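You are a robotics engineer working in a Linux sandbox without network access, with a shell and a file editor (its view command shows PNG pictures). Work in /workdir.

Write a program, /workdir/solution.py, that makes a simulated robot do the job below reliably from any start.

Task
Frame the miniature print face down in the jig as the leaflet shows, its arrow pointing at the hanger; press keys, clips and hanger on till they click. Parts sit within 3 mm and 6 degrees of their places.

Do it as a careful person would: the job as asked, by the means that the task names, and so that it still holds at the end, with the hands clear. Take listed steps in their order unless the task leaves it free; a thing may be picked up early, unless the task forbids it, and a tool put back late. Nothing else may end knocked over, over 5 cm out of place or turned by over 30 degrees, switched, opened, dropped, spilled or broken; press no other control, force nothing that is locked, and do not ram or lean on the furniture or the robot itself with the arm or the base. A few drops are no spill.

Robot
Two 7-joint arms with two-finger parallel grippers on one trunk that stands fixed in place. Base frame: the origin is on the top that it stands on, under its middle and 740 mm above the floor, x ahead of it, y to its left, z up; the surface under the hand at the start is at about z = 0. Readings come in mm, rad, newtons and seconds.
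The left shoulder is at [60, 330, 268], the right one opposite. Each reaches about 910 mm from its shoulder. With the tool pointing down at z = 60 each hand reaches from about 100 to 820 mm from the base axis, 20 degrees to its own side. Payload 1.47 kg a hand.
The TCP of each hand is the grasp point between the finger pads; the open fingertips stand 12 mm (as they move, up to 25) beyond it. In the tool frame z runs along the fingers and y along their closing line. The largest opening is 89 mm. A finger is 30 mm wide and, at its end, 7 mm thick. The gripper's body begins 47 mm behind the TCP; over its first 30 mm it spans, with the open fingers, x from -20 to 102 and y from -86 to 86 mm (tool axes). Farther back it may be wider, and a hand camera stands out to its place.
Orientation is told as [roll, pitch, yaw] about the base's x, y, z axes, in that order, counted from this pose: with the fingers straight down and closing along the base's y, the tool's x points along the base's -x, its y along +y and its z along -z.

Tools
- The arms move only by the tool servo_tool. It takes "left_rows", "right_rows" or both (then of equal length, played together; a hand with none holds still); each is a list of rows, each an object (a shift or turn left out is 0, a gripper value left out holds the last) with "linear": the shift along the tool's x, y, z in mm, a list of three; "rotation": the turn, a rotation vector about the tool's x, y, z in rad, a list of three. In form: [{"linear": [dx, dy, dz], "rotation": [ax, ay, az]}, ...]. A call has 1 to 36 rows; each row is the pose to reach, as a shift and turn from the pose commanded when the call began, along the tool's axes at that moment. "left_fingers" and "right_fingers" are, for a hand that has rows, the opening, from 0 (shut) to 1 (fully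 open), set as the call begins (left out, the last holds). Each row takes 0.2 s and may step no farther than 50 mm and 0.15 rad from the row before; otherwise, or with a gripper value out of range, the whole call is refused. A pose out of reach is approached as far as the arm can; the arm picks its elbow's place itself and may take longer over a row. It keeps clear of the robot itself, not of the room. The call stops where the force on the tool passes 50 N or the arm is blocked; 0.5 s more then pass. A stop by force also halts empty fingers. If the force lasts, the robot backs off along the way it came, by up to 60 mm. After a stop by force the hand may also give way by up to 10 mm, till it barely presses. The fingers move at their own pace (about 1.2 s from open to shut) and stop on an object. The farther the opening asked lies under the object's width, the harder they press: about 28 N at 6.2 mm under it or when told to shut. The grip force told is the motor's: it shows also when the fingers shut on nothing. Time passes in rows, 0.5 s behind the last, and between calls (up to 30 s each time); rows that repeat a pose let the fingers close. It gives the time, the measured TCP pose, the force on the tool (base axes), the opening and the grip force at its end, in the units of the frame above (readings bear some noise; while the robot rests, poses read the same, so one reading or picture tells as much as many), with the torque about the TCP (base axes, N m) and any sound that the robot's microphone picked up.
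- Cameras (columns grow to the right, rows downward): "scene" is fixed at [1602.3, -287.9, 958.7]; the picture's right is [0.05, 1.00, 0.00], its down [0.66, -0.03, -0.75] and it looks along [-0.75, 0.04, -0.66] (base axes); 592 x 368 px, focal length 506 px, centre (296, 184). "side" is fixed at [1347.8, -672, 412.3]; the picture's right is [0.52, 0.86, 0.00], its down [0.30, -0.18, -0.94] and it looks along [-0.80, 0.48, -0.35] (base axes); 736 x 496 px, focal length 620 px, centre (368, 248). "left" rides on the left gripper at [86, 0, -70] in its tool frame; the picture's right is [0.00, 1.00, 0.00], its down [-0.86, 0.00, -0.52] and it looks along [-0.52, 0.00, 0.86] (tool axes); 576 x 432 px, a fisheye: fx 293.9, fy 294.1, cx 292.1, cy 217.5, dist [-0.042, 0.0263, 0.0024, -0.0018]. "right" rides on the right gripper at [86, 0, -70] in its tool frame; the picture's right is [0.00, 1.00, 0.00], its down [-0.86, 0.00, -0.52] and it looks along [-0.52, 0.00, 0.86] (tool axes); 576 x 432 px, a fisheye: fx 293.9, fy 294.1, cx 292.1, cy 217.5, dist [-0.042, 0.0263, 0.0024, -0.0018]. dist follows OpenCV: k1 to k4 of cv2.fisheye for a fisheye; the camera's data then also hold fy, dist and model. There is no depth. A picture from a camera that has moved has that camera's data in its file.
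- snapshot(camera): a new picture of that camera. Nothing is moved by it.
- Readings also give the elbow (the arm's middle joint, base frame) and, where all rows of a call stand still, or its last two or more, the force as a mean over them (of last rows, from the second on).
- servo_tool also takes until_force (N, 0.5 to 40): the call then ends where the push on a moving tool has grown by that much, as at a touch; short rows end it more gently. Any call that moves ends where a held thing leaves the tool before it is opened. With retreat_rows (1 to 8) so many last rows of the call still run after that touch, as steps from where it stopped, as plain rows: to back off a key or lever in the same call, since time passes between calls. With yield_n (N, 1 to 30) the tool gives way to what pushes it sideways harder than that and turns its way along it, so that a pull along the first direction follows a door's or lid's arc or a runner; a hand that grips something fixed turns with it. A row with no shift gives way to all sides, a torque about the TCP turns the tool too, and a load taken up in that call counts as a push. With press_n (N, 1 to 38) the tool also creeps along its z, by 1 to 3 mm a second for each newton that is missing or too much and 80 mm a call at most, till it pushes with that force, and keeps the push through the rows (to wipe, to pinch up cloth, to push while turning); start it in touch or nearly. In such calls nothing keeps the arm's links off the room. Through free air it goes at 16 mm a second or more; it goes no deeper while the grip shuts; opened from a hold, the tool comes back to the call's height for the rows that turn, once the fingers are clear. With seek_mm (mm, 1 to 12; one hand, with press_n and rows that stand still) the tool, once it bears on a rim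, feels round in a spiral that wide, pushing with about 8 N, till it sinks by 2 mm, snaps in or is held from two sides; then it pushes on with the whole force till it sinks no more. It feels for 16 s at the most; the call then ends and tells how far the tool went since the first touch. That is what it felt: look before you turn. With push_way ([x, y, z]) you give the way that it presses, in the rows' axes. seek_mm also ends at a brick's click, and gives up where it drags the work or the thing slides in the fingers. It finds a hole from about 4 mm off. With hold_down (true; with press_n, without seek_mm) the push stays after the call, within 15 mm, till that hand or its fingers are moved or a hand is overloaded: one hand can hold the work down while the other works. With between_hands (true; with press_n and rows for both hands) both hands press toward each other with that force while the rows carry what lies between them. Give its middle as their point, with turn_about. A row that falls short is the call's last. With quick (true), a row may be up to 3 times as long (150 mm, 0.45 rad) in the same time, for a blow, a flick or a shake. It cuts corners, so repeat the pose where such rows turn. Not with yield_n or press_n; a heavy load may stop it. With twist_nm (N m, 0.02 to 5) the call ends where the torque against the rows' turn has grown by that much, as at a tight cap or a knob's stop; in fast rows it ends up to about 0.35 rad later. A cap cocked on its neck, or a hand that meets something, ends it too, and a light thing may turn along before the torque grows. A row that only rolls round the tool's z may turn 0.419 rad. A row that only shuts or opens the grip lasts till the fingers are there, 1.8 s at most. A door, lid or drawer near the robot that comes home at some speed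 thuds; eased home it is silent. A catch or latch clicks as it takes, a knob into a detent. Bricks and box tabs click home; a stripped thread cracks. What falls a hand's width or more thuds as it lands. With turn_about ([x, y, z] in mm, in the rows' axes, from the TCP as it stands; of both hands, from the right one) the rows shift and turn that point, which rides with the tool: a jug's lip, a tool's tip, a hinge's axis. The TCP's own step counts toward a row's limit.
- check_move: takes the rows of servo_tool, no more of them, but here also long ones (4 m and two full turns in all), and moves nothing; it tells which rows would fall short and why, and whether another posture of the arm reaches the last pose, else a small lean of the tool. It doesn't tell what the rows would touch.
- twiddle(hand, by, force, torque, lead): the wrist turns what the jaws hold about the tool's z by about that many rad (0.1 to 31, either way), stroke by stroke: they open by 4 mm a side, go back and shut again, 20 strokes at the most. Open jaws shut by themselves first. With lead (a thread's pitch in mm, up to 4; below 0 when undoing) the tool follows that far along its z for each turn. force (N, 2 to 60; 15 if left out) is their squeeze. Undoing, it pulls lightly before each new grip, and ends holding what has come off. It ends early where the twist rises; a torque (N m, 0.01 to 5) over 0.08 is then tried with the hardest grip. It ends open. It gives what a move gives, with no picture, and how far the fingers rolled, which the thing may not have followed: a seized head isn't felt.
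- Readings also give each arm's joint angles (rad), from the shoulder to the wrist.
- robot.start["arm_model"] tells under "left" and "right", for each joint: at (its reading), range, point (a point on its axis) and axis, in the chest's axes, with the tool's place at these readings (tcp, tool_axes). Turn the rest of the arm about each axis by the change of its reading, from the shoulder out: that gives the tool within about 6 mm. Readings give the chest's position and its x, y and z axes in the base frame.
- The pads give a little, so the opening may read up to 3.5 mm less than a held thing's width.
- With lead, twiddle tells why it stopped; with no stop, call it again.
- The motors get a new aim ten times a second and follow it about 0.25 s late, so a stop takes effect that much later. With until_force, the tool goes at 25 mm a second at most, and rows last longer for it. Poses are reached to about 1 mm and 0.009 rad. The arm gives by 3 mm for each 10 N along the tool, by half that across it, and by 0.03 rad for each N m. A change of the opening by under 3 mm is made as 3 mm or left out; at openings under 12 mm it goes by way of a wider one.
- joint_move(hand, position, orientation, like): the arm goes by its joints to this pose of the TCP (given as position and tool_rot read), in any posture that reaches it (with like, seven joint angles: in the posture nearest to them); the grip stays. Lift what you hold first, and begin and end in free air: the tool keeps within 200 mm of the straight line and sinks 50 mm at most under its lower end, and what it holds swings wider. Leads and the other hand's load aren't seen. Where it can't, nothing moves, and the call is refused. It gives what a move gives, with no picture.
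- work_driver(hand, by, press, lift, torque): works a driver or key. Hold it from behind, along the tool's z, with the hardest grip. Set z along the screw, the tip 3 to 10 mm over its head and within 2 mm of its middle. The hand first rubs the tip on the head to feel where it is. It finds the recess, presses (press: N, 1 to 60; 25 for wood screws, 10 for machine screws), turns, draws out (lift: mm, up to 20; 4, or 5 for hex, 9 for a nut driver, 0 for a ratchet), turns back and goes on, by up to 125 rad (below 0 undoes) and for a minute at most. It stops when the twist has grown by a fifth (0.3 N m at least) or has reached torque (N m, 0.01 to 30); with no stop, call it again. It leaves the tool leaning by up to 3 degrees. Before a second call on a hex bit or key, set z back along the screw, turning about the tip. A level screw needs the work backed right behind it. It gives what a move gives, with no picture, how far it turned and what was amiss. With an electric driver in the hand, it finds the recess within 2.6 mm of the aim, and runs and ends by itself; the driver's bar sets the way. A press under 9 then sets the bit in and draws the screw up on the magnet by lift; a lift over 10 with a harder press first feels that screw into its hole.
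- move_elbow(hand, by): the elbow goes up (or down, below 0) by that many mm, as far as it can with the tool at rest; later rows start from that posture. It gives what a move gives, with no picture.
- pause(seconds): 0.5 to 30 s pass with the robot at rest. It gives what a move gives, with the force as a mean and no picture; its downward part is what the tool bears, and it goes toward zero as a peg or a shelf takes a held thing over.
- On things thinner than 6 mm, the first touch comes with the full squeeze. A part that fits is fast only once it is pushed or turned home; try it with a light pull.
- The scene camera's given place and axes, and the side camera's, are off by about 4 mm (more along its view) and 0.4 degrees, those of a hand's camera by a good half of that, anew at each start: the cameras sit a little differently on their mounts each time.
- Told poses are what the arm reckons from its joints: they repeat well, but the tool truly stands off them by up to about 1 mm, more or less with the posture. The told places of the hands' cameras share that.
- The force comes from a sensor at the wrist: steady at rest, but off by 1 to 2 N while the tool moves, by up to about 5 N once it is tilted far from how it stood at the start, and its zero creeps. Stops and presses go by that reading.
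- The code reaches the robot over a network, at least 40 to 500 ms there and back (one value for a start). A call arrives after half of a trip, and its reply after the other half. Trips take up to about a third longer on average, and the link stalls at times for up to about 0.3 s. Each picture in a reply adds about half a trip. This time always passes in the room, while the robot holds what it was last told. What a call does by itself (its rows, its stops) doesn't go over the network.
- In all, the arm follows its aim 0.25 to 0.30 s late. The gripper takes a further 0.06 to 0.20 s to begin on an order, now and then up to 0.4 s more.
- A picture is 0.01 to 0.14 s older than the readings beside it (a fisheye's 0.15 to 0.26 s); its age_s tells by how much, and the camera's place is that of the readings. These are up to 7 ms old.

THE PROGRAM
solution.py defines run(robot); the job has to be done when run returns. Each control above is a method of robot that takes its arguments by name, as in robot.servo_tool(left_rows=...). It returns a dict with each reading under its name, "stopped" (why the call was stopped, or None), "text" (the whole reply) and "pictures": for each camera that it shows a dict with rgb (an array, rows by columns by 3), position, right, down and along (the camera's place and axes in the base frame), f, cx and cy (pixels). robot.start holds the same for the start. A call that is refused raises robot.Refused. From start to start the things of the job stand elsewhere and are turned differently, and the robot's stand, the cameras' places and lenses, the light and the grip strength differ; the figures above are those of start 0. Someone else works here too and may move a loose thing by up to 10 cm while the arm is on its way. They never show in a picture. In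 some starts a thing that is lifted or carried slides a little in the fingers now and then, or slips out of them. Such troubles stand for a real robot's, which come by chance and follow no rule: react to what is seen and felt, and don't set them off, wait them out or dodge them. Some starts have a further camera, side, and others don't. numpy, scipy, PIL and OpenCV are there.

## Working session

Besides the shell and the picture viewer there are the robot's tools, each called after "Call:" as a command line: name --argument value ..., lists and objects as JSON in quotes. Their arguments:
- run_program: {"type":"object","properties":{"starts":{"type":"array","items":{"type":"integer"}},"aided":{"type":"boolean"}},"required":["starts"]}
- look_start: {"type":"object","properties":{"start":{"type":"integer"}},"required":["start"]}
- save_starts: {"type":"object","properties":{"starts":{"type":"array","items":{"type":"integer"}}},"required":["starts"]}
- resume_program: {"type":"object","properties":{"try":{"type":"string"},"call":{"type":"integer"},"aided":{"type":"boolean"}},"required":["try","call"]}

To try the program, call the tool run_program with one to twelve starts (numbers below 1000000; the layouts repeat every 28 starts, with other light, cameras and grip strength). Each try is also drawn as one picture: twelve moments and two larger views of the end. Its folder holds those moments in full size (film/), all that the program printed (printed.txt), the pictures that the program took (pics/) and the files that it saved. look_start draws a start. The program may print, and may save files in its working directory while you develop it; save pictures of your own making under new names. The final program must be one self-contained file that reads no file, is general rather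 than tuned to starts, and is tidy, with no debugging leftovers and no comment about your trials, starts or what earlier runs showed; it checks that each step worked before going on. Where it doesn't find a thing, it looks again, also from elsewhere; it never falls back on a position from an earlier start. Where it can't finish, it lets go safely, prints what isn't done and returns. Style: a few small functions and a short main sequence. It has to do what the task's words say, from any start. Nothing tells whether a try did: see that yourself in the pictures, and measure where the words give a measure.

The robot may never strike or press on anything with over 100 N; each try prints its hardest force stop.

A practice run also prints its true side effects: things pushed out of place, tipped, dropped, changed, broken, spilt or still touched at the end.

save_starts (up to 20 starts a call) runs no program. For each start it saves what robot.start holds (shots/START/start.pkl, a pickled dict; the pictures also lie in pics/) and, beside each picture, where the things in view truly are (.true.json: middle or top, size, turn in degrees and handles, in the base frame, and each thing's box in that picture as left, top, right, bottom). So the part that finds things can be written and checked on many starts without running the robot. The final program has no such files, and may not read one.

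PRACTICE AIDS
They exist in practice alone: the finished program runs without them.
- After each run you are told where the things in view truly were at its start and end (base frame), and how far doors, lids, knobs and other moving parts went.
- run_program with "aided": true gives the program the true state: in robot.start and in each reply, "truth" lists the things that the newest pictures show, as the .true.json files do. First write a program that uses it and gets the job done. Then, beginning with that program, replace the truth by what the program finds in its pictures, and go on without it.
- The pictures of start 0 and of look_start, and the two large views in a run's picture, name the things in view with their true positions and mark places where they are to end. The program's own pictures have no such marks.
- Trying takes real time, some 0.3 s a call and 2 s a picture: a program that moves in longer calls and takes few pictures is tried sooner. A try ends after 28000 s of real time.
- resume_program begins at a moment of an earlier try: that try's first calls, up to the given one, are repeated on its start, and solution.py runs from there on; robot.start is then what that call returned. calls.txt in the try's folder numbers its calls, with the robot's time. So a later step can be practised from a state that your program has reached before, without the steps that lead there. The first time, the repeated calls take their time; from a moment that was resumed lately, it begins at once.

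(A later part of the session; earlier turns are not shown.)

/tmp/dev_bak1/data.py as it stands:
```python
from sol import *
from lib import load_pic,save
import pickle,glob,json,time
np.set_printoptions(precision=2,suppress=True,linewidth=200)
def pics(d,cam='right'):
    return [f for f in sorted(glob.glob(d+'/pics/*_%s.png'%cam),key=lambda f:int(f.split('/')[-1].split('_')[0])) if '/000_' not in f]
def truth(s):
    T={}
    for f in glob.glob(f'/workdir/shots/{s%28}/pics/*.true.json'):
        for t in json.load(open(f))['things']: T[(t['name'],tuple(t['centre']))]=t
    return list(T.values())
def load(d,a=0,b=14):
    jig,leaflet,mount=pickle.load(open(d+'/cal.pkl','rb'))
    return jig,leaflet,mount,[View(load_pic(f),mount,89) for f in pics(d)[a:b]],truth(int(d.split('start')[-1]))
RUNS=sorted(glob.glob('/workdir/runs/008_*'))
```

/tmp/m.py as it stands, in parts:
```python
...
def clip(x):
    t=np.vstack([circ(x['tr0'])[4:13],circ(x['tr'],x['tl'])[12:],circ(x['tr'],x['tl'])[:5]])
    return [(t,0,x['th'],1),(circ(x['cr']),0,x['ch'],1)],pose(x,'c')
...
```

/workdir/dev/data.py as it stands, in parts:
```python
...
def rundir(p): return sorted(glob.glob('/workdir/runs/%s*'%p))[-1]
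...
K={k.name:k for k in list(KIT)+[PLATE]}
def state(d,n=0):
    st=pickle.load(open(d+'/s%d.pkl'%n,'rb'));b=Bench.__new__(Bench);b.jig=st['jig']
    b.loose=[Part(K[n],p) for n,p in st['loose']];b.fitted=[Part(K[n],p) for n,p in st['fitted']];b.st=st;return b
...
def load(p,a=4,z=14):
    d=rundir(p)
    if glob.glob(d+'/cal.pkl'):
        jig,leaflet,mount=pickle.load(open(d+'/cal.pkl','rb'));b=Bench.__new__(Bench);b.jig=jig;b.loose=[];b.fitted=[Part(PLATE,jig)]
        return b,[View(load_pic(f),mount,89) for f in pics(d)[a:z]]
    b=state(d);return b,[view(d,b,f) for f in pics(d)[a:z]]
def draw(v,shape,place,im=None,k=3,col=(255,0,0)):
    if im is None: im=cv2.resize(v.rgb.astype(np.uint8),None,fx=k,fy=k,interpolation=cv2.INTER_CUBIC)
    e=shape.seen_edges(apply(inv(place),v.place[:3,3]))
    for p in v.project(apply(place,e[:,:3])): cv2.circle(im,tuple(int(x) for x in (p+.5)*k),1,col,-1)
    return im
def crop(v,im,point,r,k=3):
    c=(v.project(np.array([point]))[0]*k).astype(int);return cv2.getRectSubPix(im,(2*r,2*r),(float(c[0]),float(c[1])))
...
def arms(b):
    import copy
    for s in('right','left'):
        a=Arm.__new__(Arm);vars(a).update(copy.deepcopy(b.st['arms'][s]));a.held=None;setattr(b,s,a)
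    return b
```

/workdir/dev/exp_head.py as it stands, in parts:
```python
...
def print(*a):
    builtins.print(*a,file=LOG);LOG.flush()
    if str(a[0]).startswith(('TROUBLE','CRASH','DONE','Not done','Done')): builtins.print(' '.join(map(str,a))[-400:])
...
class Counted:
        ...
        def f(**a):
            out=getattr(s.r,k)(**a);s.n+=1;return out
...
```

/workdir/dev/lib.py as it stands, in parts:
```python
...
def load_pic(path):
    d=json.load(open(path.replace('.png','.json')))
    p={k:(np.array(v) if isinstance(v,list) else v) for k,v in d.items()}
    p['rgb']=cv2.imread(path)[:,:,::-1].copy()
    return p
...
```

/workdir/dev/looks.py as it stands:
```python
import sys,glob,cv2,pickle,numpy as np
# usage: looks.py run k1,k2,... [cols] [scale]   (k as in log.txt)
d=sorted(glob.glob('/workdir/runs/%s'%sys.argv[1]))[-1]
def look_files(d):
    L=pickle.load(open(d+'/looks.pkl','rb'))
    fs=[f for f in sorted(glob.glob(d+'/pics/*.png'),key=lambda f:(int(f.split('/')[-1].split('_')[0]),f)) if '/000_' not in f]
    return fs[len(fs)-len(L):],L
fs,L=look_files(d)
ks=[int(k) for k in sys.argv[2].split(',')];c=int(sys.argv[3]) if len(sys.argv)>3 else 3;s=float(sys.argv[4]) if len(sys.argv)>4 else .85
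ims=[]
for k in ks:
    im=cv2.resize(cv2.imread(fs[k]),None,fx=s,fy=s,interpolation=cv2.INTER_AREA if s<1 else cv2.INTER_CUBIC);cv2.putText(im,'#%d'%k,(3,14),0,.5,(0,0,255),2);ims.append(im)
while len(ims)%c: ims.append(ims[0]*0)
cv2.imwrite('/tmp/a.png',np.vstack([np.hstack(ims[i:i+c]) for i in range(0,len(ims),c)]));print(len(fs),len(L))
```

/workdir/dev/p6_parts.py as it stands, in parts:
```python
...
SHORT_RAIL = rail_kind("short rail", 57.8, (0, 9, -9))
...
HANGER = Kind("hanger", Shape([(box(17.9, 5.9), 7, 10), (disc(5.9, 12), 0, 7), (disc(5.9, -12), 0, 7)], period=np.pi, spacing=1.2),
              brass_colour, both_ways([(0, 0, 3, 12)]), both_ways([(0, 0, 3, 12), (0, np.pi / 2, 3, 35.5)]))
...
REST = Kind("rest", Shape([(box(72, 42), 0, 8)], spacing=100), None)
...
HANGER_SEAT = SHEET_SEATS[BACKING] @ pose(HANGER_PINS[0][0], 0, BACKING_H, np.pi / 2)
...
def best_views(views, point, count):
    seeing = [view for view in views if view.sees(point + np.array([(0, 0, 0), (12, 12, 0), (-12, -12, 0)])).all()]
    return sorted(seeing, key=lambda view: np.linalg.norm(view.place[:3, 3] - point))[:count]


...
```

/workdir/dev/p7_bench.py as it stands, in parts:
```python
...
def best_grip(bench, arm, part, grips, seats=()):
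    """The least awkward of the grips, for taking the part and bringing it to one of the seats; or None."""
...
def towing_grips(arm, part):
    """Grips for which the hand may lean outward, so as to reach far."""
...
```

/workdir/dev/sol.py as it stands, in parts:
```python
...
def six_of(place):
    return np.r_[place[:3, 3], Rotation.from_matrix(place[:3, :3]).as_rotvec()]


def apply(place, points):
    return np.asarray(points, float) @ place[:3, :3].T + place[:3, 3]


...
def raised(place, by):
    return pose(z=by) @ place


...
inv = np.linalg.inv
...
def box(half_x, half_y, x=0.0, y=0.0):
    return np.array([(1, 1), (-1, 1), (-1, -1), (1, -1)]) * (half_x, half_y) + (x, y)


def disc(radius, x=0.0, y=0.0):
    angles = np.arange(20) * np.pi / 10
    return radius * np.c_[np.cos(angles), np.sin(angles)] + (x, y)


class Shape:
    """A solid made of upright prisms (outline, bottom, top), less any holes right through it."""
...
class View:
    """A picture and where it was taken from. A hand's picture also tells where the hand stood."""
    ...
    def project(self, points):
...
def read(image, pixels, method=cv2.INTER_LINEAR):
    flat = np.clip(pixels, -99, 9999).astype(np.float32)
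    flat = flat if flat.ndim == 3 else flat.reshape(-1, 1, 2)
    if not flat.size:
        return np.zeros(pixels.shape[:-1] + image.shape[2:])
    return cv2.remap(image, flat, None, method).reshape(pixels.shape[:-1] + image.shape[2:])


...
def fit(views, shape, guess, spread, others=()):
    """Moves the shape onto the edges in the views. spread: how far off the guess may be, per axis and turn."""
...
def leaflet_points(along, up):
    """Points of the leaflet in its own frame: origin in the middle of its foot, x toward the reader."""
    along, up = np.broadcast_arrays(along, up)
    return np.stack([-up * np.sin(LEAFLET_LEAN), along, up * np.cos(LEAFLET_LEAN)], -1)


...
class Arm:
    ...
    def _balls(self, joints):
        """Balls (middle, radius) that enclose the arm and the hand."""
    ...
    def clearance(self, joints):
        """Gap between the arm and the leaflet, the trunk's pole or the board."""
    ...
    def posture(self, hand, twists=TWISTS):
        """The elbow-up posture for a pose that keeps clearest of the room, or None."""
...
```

```bash
cd /workdir; cat > dev/tr.py <<'E'
import sys,glob
# usage: tr.py run [before] [after] [nth,...]
for d in sorted(glob.glob('/workdir/runs/%s'%sys.argv[1])):
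    L=open(d+'/log.txt').read().split('\n');a=int(sys.argv[2]) if len(sys.argv)>2 else 5;b=int(sys.argv[3]) if len(sys.argv)>3 else 2
    out=[]
    for l in L:
        if l.startswith('   #') and out and out[-1].lstrip().startswith('#'): out[-1]='   '+out[-1].split()[0]+' - '+l.strip()
        else: out.append(l)
    T=[i for i,l in enumerate(out) if l.startswith(('TROUBLE','CRASH'))]
    if len(sys.argv)>4: T=[T[int(k)] for k in sys.argv[4].split(',')]
    show=sorted({j for i in T for j in range(max(0,i-a),min(len(out),i+b+1))})
    if show: print('==',d.split('/')[-1])
    for j in show: print(('' if j-1 in show else '..\n')+' '.join(out[j].split())[:190])
E
python3 dev/tr.py 024_start0 8 6; python3 dev/tr.py 024_start3 4 5;  python3 dev/tr.py 024_start12 4 5; python3 dev/tr.py 024_start14 4 5
```

```text
== 024_start0
..
#61
held 0.88 [-0.1 -0.08 0.05 0. 0.14 0.04] 0.88 [-0.09 -0.07 0.05 0. 0.15 0.04]
#62
held 0.89 [ 0.04 0. 0.04 0. -0.03 -0.01] 0.89 [ 0.03 0. 0.03 0. -0.03 -0.01]
line 0.97/270 base [-0.26 -0.03 0.93 -0.03] miss [-0.18 -0.28 -0.99 -0.1 0.01 0.05]
lower -0.20000000000000284 [-0.55 -0.33]
probe -0.5280879917323773
STEP 10 print call 322
TROUBLE print: no print is in sight and free 324
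#63 - #73
survey backi:0.57 print:0.34 hange:0.58 clip:0.63 clip:0.61 clip:0.59 clip:0.57 block:0.71 block:0.67 block:0.66 block:0.65 block:0.54
#74
pick backing support 0.85 [-0.37 -0.37 -0.32 0. ] cost 0.0 tilt 0.0 width 55 twist 0.026
grip 54.7 26.6 [-0.28 -0.18 0.01] twist 0.03
#75
..
top [ 0.49 0.38 -0.53]
press 14 [ 500.2 -230.5 77.2] [-0.5 -0.6 14.9]
press 22 [ 500.1 -230.6 77. ] [-0.9 -0.3 21.1]
!! ['heard: snap']
press 30 [ 499.9 -230.6 76.1] [-1.6 -1.4 31.1]
#110
result clip 0.94/129 [ 1.02 -0.4 0.03 -0.33 -0.02 1.02]
STEP 14 clip call 546
TROUBLE clip: no clear way for the right arm 546
#111 - #121
survey hange:0.59 clip:0.62 clip:0.58 block:0.71 block:0.69 block:0.65 block:0.65 block:0.63 block:0.62 block:0.61 block:0.61
#122
pick clip support 0.89 [ 0.71 0.27 -0.04 -0. ] cost 0.0 tilt 0.0 width 12 twist -0.012
grip 12.5 27.8 [-0.43 0.19 0.04] twist -0.014
#123
== 024_start3
..
STEP 14 clip call 523
#101
pick clip support 0.96 [ 0.41 0.58 0.04 -0.02] cost 0.0 tilt 0.0 width 12 twist 0.213
grip 6.1 0.1 [ 0.62 -0.04 0.06] twist 0.206
TROUBLE clip: the clip is not in the fingers 530
#102 - #112
survey hange:0.63 clip:0.55 clip:0.55 block:0.69 block:0.68 block:0.67 block:0.66 block:0.56 block:0.55 block:0.54 block:0.40
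#113
pick clip support 0.92 [ 0.36 0.29 0.14 -0.01] cost 0.0 tilt 0.0 width 12 twist 0.009
grip 12.5 28.3 [ 0.19 -0.35 -0.04] twist 0.017
== 024_start12
..
probe -0.24518339133570777
STEP 11 backing call 363
#66
pick backing support 0.79 [-0.78 0.52 -0.23 -0. ] cost 0.0 tilt 0.0 width 55 twist 0.042
TROUBLE backing: the fingers met something beside the backing 369
#67 - #77
survey backi:0.52 hange:0.55 clip:0.51 clip:0.51 clip:0.35 clip:0.31 block:0.59 block:0.58 block:0.57 block:0.57 block:0.53 block:0.48 block:0.45
#78
pick backing support 0.82 [ 0.97 1.15 -0.27 0. ] cost 0.0 tilt 0.0 width 55 twist 0.012
grip 54.7 21.4 [-0.05 -0.31 0.32] twist 0.005
..
STEP 12 clip call 428
#82
pick clip support 0.80 [ 0.89 -0.5 0.08 0.01] cost 0.0 tilt 0.0 width 12 twist -0.909
grip 6.1 0.1 [ 0.26 0.02 -0.38] twist -0.866
TROUBLE clip: the clip is not in the fingers 435
#83 - #86
refused it found no way there; nothing moved [ 0.89 0.01 0.29 2.21 -0.15 1.29 2.83] [ 1.08 0.46 0. 1.6 -0.18 1.43 2.72]
#87 - #93
survey hange:0.58 clip:0.55 clip:0.45 clip:0.44 clip:0.44 block:0.66 block:0.61 block:0.61 block:0.54 block:0.54 block:0.54 block:0.49 block:0.46
#94
== 024_start14
..
STEP 4 key call 149
#34
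pick key support 0.83 [ 0.28 0.49 0.07 -0.01] cost 0.0 tilt 0.0 width 11 twist 0.005
grip 5.2 0.0 [-0.32 0.32 -0.06] twist 0.012
TROUBLE key: the key is not in the fingers 156
#35 - #45
survey backi:0.58 mat:0.78 pane:0.49 hange:0.62 clip:0.60 clip:0.58 clip:0.56 clip:0.55 key:0.60 key:0.59 key:0.52 key:0.50 block:0.69 block:0.49
#46
pick key support 0.80 [-0.16 0.24 0.03 -0.01] cost 0.0 tilt 0.0 width 11 twist 0.012
grip 12.0 20.8 [0.27 0.02 0.08] twist 0.019
```

```bash
cd /workdir; python3 dev/tr.py 024_start4 12 4 1,2;  python3 dev/tr.py 024_start11 4 0; python3 dev/tr.py 024_start9 4 0 2; python3 dev/tr.py 024_start8 22 3
```

```text
== 024_start4
..
#100
held 0.91 [ 0.03 0. -0.01 -0. 0.02 -0.01] 0.91 [ 0.03 0. -0.02 -0. 0.02 -0.01]
line 0.95/266 base [-0.5 -0.05 0.63 0.05] miss [-0.14 0.5 0.01 0.12 0.07 0.16]
lower 0.0 [-0.43 0.86]
probe -0.3331868597632095
STEP 12 clip call 524
#101
pick clip support 0.95 [ 0.19 0.33 0.03 -0.01] cost 0.0 tilt 0.0 width 12 twist 0.061
grip 12.5 22.1 [-0.08 -0.29 0.07] twist 0.063
#102
held 0.86 [-0.3 0.05 -0.24 0. -0. -0.3 ] 0.84 [-0.46 0.06 -0.84 0. -0.97 -0.34]
!! ['stopped (right hand): the held thing left the tool; the commanded pose is now the measured one']
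TROUBLE clip: the right arm was stopped on its way 535
#103 - #113
survey hange:0.32 clip:0.55 clip:0.53 clip:0.52 block:0.69 block:0.68 block:0.68 block:0.66 block:0.65 block:0.59 block:0.59 block:0.55
#114
pick clip support 0.92 [ 0.19 -0.11 0.14 0. ] cost 0.0 tilt 0.0 width 12 twist -0.009
..
#115
held 0.80 [-0.17 0.03 -0.08 0. 0.19 0.15] 0.82 [-0.29 0.05 -0.28 0. -0.02 0.06]
#116
held 0.87 [-0.28 -0.06 -0.1 -0. 0.41 -0.16] 0.86 [-0.42 -0.06 -0.2 -0. 1. -0.16]
line 0.94/545 base [0.14 0.11 0.85 0.09] miss [-0.81 0.63 -1.41 0.13 0.57 -0.39]
#117
held 0.88 [-0.16 -0.08 -0.14 -0. 0.32 0.27] 0.88 [-0.39 -0.06 -0.36 -0. 0.71 0.19]
line 0.93/544 base [-0.07 -0.19 1.2 0.11] miss [ 0.28 0.25 0. -0.05 0.15 0.42]
down 5.819627593595442 [-0.24 -0.39]
press 6 [ 561.5 -291.7 78.1] [-0.7 0.1 6.4]
seek 4.619627593595439 [-3. 2.57] None
press 6 [ 559.9 -295.9 76.9] [-1. 0.6 5.4]
TROUBLE clip: the clip doesn't go into its place 593
#118
put down [ 46. 120.] -0.28310266271140705
#119 - #128
survey hange:0.62 clip:0.60 clip:0.54 clip:0.53 block:0.69 block:0.65 block:0.65 block:0.62 block:0.60 block:0.59 block:0.58 block:0.44
== 024_start11
..
#33
pick short rail support 0.96 [ 0.15 0.19 0.11 -0. ] cost 8.3 tilt 0.9 width 30 twist -1.906
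!! ['the right forearm leant on something, up to 54 N']
!! ['the right forearm leant on something, up to 51 N']
TROUBLE short rail: the fingers met something beside the short rail 155
..
#45
pick short rail support 0.93 [ 0.37 -0.25 0.12 -0. ] cost 8.4 tilt 0.9 width 30 twist -1.902
!! ['the right forearm leant on something, up to 15 N']
!! ['the right forearm leant on something, up to 49 N']
TROUBLE short rail: the fingers met something beside the short rail 197
..
#57
pick short rail support 0.95 [ 0.26 0.25 0.17 -0. ] cost 8.4 tilt 0.9 width 30 twist -1.899
!! ['the right forearm leant on something, up to 10 N']
!! ['the right forearm leant on something, up to 39 N']
TROUBLE short rail: the fingers met something beside the short rail 239
== 024_start9
..
survey backi:0.67 hange:0.62 clip:0.60 clip:0.54 clip:0.53 clip:0.52 block:0.74 block:0.72 block:0.69 block:0.66 block:0.61 block:0.57 block:0.56 block:0.43
#146
pick backing support 0.79 [ 0.57 0.09 -0.21 -0. ] cost 0.0 tilt 0.0 width 55 twist 0.005
grip 48.4 1.1 [1.42 1.2 3.34] twist 0.003
TROUBLE print: the backing is not in the fingers 685
== 024_start8
..
#88
pick clip support 0.83 [-0.03 -0.29 0.03 -0.01] cost 0.9 tilt 0.3 width 12 twist 0.012
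grip 12.4 23.7 [ 0.1 -0. 0.16] twist 0.005
#89
held 0.76 [ 0.22 -0.25 -0.06 -0.16 -0.7 -2.46] 0.72 [ 0.34 -0.56 -0.79 0.11 -0.62 -3.17]
put down [ 46. -120.] 0.1763009548513459
#90
pick clip support 0.96 [-0.31 0.95 0.09 0.06] cost 0.0 tilt 0.0 width 12 twist 0.007
grip 12.4 19.4 [ 0.18 -0.13 0.21] twist 0.01
#91
held 0.90 [-0.47 -0.02 0.01 0. -0.05 0.03] 0.86 [ 0.11 -0.03 0.96 0. 2.46 0.03]
#92
held 0.82 [-0.34 0.07 -0.12 0. 0.41 -0.13] 0.83 [-0.49 0.09 -0.31 0. 0.79 -0.17]
line 0.90/334 base [-0.56 0.14 0.87 0.02] miss [ 0.06 0.27 -0.82 -0.07 0.42 -0.22]
down 0.519121430330955 [ 0.66 -0.3 ]
top [ 0.4 -0.39 -1.07]
press 14 [ 477.3 -315.2 77.3] [-0.4 -0.3 13.3]
!! ['heard: snap']
press 22 [ 476.9 -315.4 76. ] [-1.6 0.8 22.3]
#93
result clip 0.81/146 [ 0.3 0.4 0.03 -0.06 0.15 -0.47]
STEP 16 hanger call 529
TROUBLE hanger: no hanger is in sight and free 529
#94 - #104
survey hange:0.53 block:0.70 block:0.69 block:0.65 block:0.64 block:0.62 block:0.61 block:0.58 block:0.46
#105
```

```bash
cd /workdir; python3 dev/looks.py 024_start9 146,147 2 0.9; cp /tmp/a.png /tmp/b.png; python3 dev/looks.py 024_start4 117,118 2 0.9;  python3 -c "
import cv2,numpy as np
cv2.imwrite('/tmp/a.png',np.vstack([cv2.imread('/tmp/b.png'),cv2.imread('/tmp/a.png')]))"; grep -E 'STEP 1[2-5]|result clip|down|seek' runs/024_start8/log.txt | tail -14 | cut -c1-100; ls runs/024_start11/film
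```

```text
148 148
169 169
STEP 12 clip call 397
  down 3.576334376669706 [-0.83 -0.01]
  result clip 0.85/126 [1.62 0.93 0.01 0.13 0.2  9.35]
STEP 13 clip call 427
  down 0.36669110946961325 [-0.19 -0.03]
  result clip 0.68/125 [ 0.71 -0.09  0.25  0.05  0.29  1.82]
STEP 14 clip call 455
  down 0.267782721700371 [-0.65  0.02]
  result clip 0.83/129 [ 0.81 -0.15 -0.27  0.22  0.13 -0.25]
STEP 15 clip call 489
  put down [  46. -120.] 0.1763009548513459
  down 0.519121430330955 [ 0.66 -0.3 ]
  result clip 0.81/146 [ 0.3   0.4   0.03 -0.06  0.15 -0.47]
  down 2.839279786732135 [-0.25 -0.28]
00_0s.png
01_19s.png
02_44s.png
03_63s.png
04_98s.png
05_125s.png
06_149s.png
07_191s.png
08_232s.png
09_276s.png
10_356s.png
11_428s.png
```

View /tmp/a.png

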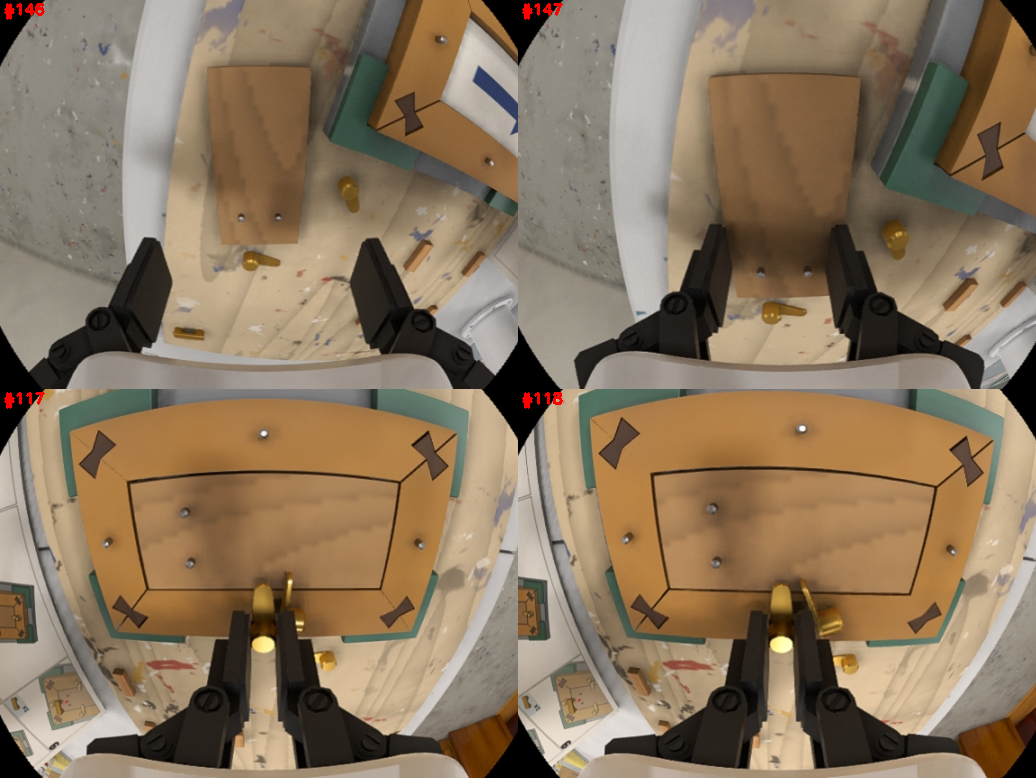

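```bash
cd /workdir; cat > dev/st.py <<'E'
import re,glob,sys,numpy as np,collections
np.set_printoptions(precision=2,suppress=True,linewidth=200)
num=lambda s:[float(x) for x in re.findall(r'-?\d+\.?\d*(?:e-?\d+)?',s)]
R=collections.defaultdict(list)
for d in sorted(sum([glob.glob('/workdir/runs/%s*'%p) for p in sys.argv[1:]],[])):
    cur={}
    for l in open(d+'/log.txt'):
        if l.startswith('STEP'): cur=dict(d=d.split('start')[1],n=int(l.split()[1]),seek=0,low=0);R[cur['n']].append(cur)
        if l.startswith('  down'): cur['down']=num(l)
        if l.startswith('  seek'): cur['seek']+=1
        if l.startswith('  lower'): cur['low']+=1
        if l.startswith('  press'): cur['f']=num(l)[0]
        if l.startswith('  result'): cur['res']=num(l[l.index('['):])
        if 'SLID' in l: print('SLID',d[-11:],cur.get('n'),' '.join(l.split())[9:150])
for n in sorted(R):
    r=R[n];s='step %d:'%n
    if n<4: s+=' tries '+' '.join(str(c['low']) for c in r)
    if any('down' in c for c in r): s+=' down '+' '.join('%.1f%s'%(c['down'][0],'s'*c['seek']) for c in r if 'down' in c)+' | F '+' '.join('%d'%c.get('f',0) for c in r if 'down' in c)
    X=np.array([c['res'] for c in r if 'res' in c])
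    if len(X): s+='\n     res mean %s sd %s'%(X.mean(0)[[0,1,2,5]],X.std(0)[[0,1,2,5]])+(' yaw %s'%np.round(X[:,5],1) if n>11 else '')
    if n not in(8,9,10,11): print(s)
E
python3 dev/st.py 024; python3 -c "
import cv2,numpy as np
a=cv2.imread('runs/024_start11/film/11_428s.png');print(a.shape);cv2.imwrite('/tmp/a.png',a)"
```

```text
SLID 024_start12 16  0.74 [ 0.52 -0.16 -0.2 0. -0.66 0.03] 0.82 [-0.33 -0.21 -1.11 0. -0.28 0.03]
SLID 024_start14 16  0.85 [ 1.39 0.05 -0.17 -0. -0.65 -0.03] 0.87 [ 0.15 0.05 -1.59 -0. -0.05 -0.03]
SLID /024_start4 1  0.69 [ 0.58 -0.47 -0.07 -0. -0.79 0.43] 0.94 [ 0.58 -0.04 -2.26 -0. -2.83 0.12]
SLID /024_start5 8  0.71 [ 0.21 -0.89 -0.06 -0. 1.07 -0.31] 0.91 [ 0.13 -0.4 -4.21 0. -0.96 0.08]
SLID /024_start5 15  0.86 [ 0.14 0. -0.24 0. 0. -0.11] 0.95 [-0.32 0.03 -1.24 0. -1.72 -0.17]
SLID /024_start6 15  0.75 [-0.17 0.03 -0.05 0. 0.35 -0.03] 0.84 [-0.38 0.04 -0.18 0. 1.37 -0.07]
SLID /024_start8 16  0.69 [ 1.49 0.09 -0.21 -0. -0.44 0. ] 0.79 [ 0.02 -0.22 -1.5 0. -1.35 -0.02]
step 0: tries 1 1 1 3 1 3 1 3 3 1 1 1
     res mean [ 0.07 -0.11  0.25 -0.11] sd [0.38 0.16 0.14 0.03]
step 1: tries 1 1 1 2 1 1 1 1 1 1 1 2
     res mean [-0.19 -0.37 -0.07  0.05] sd [0.36 0.23 0.15 0.13]
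step 2: tries 1 2 1 1 1 1 1 1 1 1 1 1
     res mean [ 0.05 -0.    0.31 -0.14] sd [0.35 0.21 0.15 0.09]
step 3: tries 1 1 1 0 1 1 1 1 1 1 1 1
     res mean [-0.17 -0.4   0.05  0.05] sd [0.35 0.26 0.15 0.12]
step 4: down 6.2 6.1 7.0s 6.4s 5.5 0.2 6.4s 5.3 5.1 5.7 6.3 | F 14 14 14 14 14 14 14 14 14 14 14
step 5: down -0.2 5.7 -0.2 5.3 5.5 5.3 5.7 6.3 -0.1 -0.5 5.2 | F 14 14 14 14 14 14 14 14 14 14 14
step 6: down -0.3 -1.1 -0.2 0.1 -0.1 5.3 5.2 6.4 -0.1 4.7 5.1 | F 14 14 14 14 14 14 14 14 14 14 14
step 7: down -0.3 7.3 -0.2 -0.1 6.4s 5.6 6.2 5.8 6.4 5.8 6.6 | F 14 14 14 14 14 14 14 14 14 14 14
step 12: down 4.3 0.5 3.6 0.2 -0.4 6.2ss -0.2 0.2 3.6 | F 30 30 22 30 22 22 30 22 30
     res mean [ 1.13  0.88 -0.03  0.79] sd [0.3  0.29 0.08 3.12] yaw [ 0.6 -0.1 -1.1 -1.1 -0.5  0.9 -1.3  0.4  9.4]
step 13: down 0.3 1.1 3.8 0.4 3.8 0.5 0.2 1.1 0.4 | F 30 22 22 22 22 30 14 22 30
     res mean [ 0.46 -0.11  0.08  1.05] sd [0.25 0.21 0.15 1.32] yaw [ 1.  -0.4  3.9  1.2 -0.8  0.5  1.9  0.4  1.8]
step 14: down 0.6 0.3 0.7 0.5 0.7 0.4 4.8 0.7 0.3 | F 30 22 30 30 30 30 22 38 30
     res mean [ 0.72 -0.09 -0.29  0.13] sd [0.24 0.2  0.09 0.74] yaw [-0.9 -0.4  0.6  1.3  0.8 -0.8  0.2  0.7 -0.2]
step 15: down 4.2 0.7 3.7 4.4 0.6 3.3 4.3 0.5 | F 22 30 30 30 38 22 22 22
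     res mean [ 0.35  0.31  0.08 -1.34] sd [0.14 0.11 0.11 0.62] yaw [-1.3 -0.8 -1.8 -0.9 -1.9 -1.  -2.4 -0.5]
step 16: down -0.2 0.4 3.1s 1.6 0.9 3.0 0.1 2.8 | F 22 22 6 22 22 30 22 14
     res mean [-1.34 -0.45 -0.01  0.2 ] sd [0.75 0.51 0.33 0.88] yaw [-0.3  1.3 -0.6 -1.1  0.2 -0.   0.4  1.7]
(400, 640, 3)
```

View /tmp/a.png

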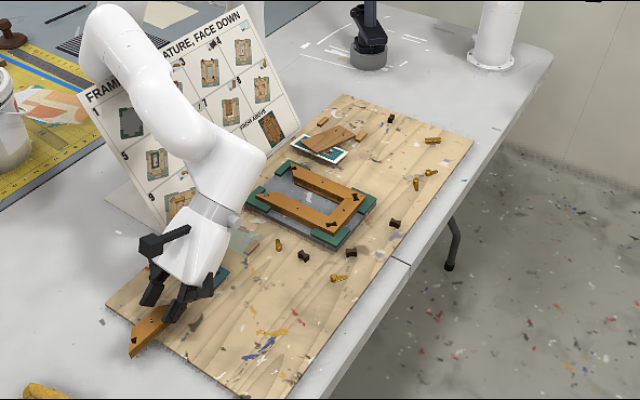

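```bash
cd /workdir; sed -n '/STEP 8/,/STEP 9/p' runs/024_start5/log.txt | tr -s ' ' | cut -c1-170; cd dev; cat > t.py <<'E'
from data import *
d=rundir('024_start11');b=arms(state(d,3));a=b.right
part=[p for p in b.loose if p.kind is SHORT_RAIL][0]
print(six_of(a.leaflet)*S,a.shoulder)
g=best_grip(b,a,part,towing_grips(a,part));h=part.place@g.hand
for z in (50,22,10,0):
    j=a.posture(raised(h,z));print(z,j,a.clearance(j))
balls=a._balls(j);local=apply(inv(a.leaflet),balls[:,:3])
near=leaflet_points(np.clip(local[:,1],-210,210),np.clip(local@leaflet_points(0.,1.),0,310))
gap=np.linalg.norm(local-near,axis=1)-balls[:,3];print(gap[:64].reshape(8,8).round())
ims=[]
for n in ('scene','side','right','left'):
    try: v=View(load_pic(d+'/pics/000_%s.png'%n))
    except Exception as e: continue
    im=cv2.resize(v.rgb.astype(np.uint8),(736,496));k=np.array([736/v.rgb.shape[1],496/v.rgb.shape[0]])
    s=np.linspace(0,1,25);P=np.vstack([leaflet_points(420*(s-.5),u) for u in(0,310)]+[leaflet_points(x,310*s) for x in(-210,210)])
    for p in v.project(apply(a.leaflet,P)): cv2.circle(im,tuple(int(x) for x in p*k),1,(255,0,0),-1)
    ims.append(im)
show(ims,2)
E
python3 t.py; tail -3 ../runs/024_start11/calls.txt
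```

```text
STEP 8 pane call 346
 #66
 pick pane support 0.86 [-0.51 0.01 -0.29 -0. ] cost 1.6 tilt 0.0 width 55 twist 0.002
 grip 54.9 17.9 [ 0.29 0.18 -0.01] twist 0.002
 #67
 held 0.84 [ 0.03 0.26 -0.07 0. 0.29 0.16] 0.84 [ 0.03 0.26 -0.12 0. 0.31 0.17]
 #68
 held SLID 0.71 [ 0.21 -0.89 -0.06 -0. 1.07 -0.31] 0.91 [ 0.13 -0.4 -4.21 0. -0.96 0.08]
 line 0.90/361 base [-0.46 0.03 0.9 0.14] miss [-0.27 -0.14 -4.59 -0.03 -1.01 0.07]
 lower 0.7000000000000028 [-0.76 0.13]
 probe 0.10311097181417495
STEP 9 mat call 368
[ 407.8  -393.12    0.      0.      0.     42.11] [  60.23 -329.98  268.  ]
50 [ 2.06 -1.21 -1.9   1.75 -2.21  1.21  1.77] 21.382195133255422
22 [ 0.84  1.82 -1.5   1.66  1.8   0.63  0.03] 19.86020294532797
10 [ 0.84  1.85 -1.5   1.65  1.83  0.63  0.04] 19.93766523369557
0 [ 0.84  1.88 -1.5   1.64  1.85  0.63  0.05] 20.007867048078623
[[102.  97.  93.  90.  88.  87.  86.  85.]
 [ 20.  20.  21.  22.  24.  27.  29.  33.]
 [ 38.  46.  55.  65.  75.  86.  98. 110.]
 [ 87.  95. 104. 112. 121. 130. 138. 147.]
 [147. 146. 144. 143. 142. 142. 141. 141.]
 [144. 144. 143. 143. 142. 142. 142. 141.]
 [192. 178. 165. 152. 139. 125. 112.  99.]
 [138. 138. 139. 139. 139. 139. 139. 139.]]
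238 425.2 s servo_tool
239 427.1 s servo_tool
240 427.4 s snapshot
```

View /tmp/a.png

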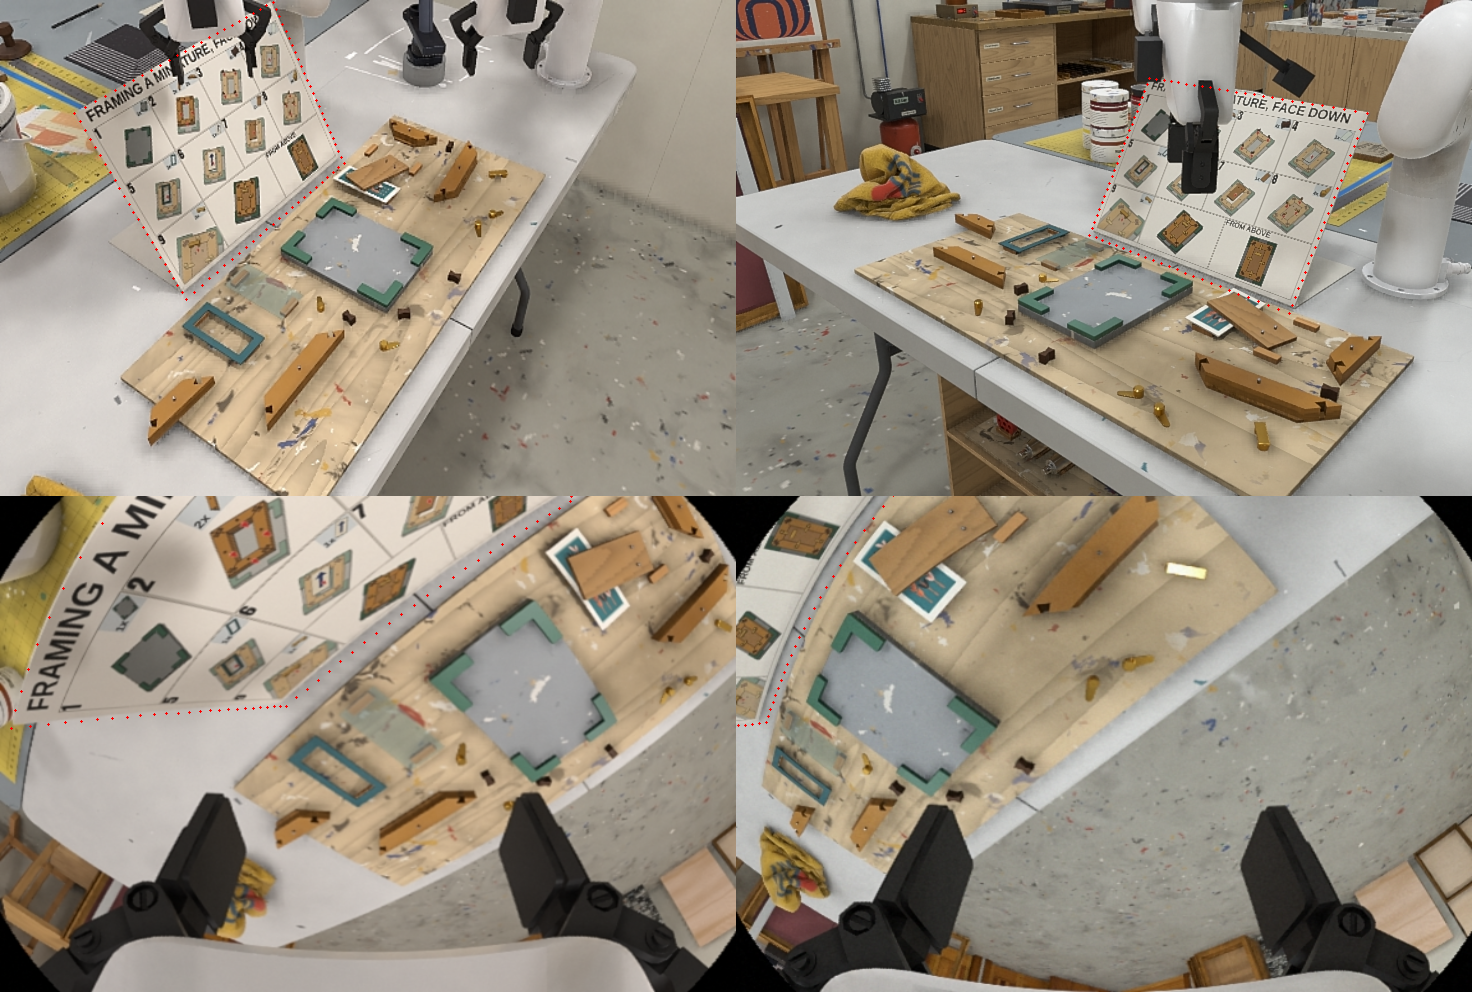

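```bash
cd /workdir; cat >> dev/data.py <<'E'
K['rest']=REST
def looks(p):
    d=sorted(glob.glob('/workdir/runs/%s'%p))[-1];L=pickle.load(open(d+'/looks.pkl','rb'))
    fs=[f for f in sorted(glob.glob(d+'/pics/*.png'),key=lambda f:(int(f.split('/')[-1].split('_')[0]),f)) if '/000_' not in f][-len(L):]
    def get(k):
        l=L[k];v=View(load_pic(fs[k]),l['mount'],l['opening'],l['offset']);v.info=l;return v
    return d,get,L
E
cd dev; cat > t.py <<'E'
from data import *
ims=[]
for s in (0,3,6,10):
    d,get,L=looks('024_start%d'%s);b=state(d,16)
    h=[p for p in b.loose if p.kind is HANGER][0]
    ks=[k for k,l in enumerate(L) if l['kind']=='hanger']
    v=get(ks[0]-1);f=fit([v],HANGER.shape,h.place,(3,3,.1,0,0,.1));im=draw(v,HANGER.shape,f.place,k=6)
    ims.append(crop(v,cv2.resize(v.rgb.astype(np.uint8),None,fx=6,fy=6,interpolation=cv2.INTER_CUBIC),f.place[:3,3]+(0,0,5),190,6))
    v=get(len(L)-1);g=b.jig@HANGER_SEAT;f=fit([v],HANGER.shape,g,(3,3,.1,0,0,.1))
    ims.append(crop(v,draw(v,HANGER.shape,f.place,k=6),f.place[:3,3]+(0,0,5),190,6))
show(ims,4)
E
python3 t.py
```

```text
(no output)
```

View /tmp/a.png

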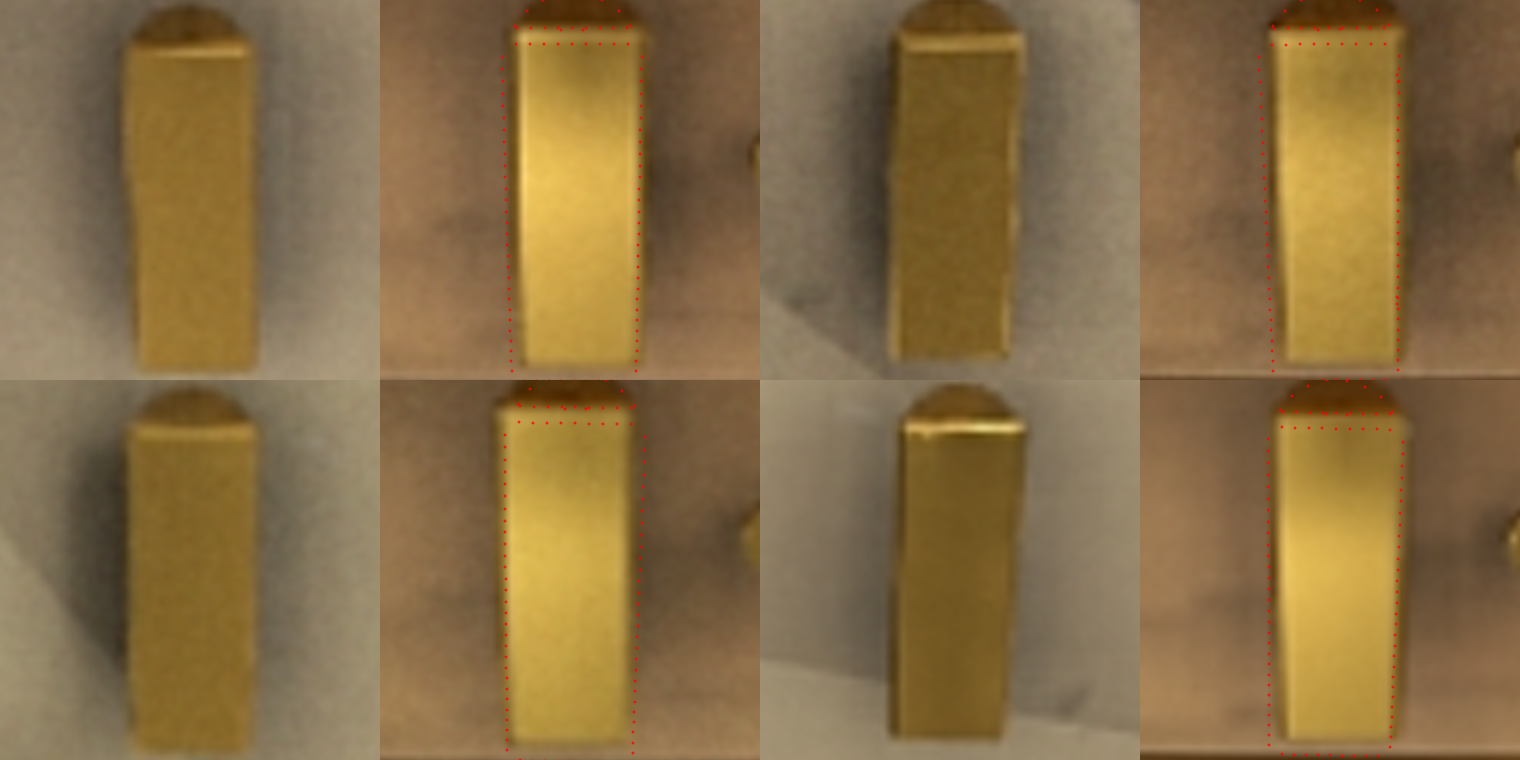

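```bash
cd /workdir/dev; cat > t.py <<'E'
from data import *
sets=[]
for s in (0,3,5,6,10,12,14,8):
    d,get,L=looks('024_start%d'%s);b=state(d,16)
    h=[p for p in b.loose if p.kind is HANGER]
    if not h: continue
    h=h[0];ks=[k for k,l in enumerate(L) if l['kind']=='hanger']
    sv=best_views([get(k) for k in range(4,14)],h.place[:3,3],3)
    sets.append((sv+[get(ks[0]-1)],h.place,0.3))
    sets.append(([get(ks[-1])],get(ks[-1]).hand@L[ks[-1]]['in_hand'],0.3)) if 0 else None
    print(s,h.place[2,3],end='; ')
def score(sh):
    r=[fit(v,sh,p,(2,2,z,0,0,.06)) for v,p,z in sets];return np.mean([f.support for f in r]),np.mean([f.place[2,3]-9 for f in r])
def mk(H,lo,hx,hy,r,ch):
    P=[(box(hx,hy),lo,H-ch),(disc(r,12),0,lo),(disc(r,-12),0,lo)]+([(box(hx-ch,hy-ch),H-ch,H)] if ch else [])
    return Shape(P,period=np.pi,spacing=1.2)
p=[10,7,17.9,5.9,5.9,0];best=score(mk(*p));print(best)
for it in range(3):
    for i,st in enumerate((.5,.5,.3,.2,.2,.4)):
        for sg in (1,-1):
            q=list(p);q[i]+=sg*st
            if q[5]<0: continue
            s=score(mk(*q))
            if s[0]>best[0]: p,best=q,s;break
    print(np.round(p,2),best)
E
time python3 t.py
```

```text
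0 9.0; 3 9.0; 5 9.0; 6 9.0; 10 9.0; 12 9.0; 14 9.0; (np.float32(0.73499924), np.float64(-0.01487289207036697))
[ 9.5  7.5 17.6  5.7  5.9  0. ] (np.float32(0.85138685), np.float64(0.05041175345993792))
[ 9.5  8.  17.3  5.7  5.7  0. ] (np.float32(0.8786796), np.float64(0.05609398771249755))
[ 9.5  8.5 17.6  5.7  5.9  0. ] (np.float32(0.8894445), np.float64(0.03930279962410107))
real	0m12.208s
user	0m21.084s
sys	0m0.785s
```

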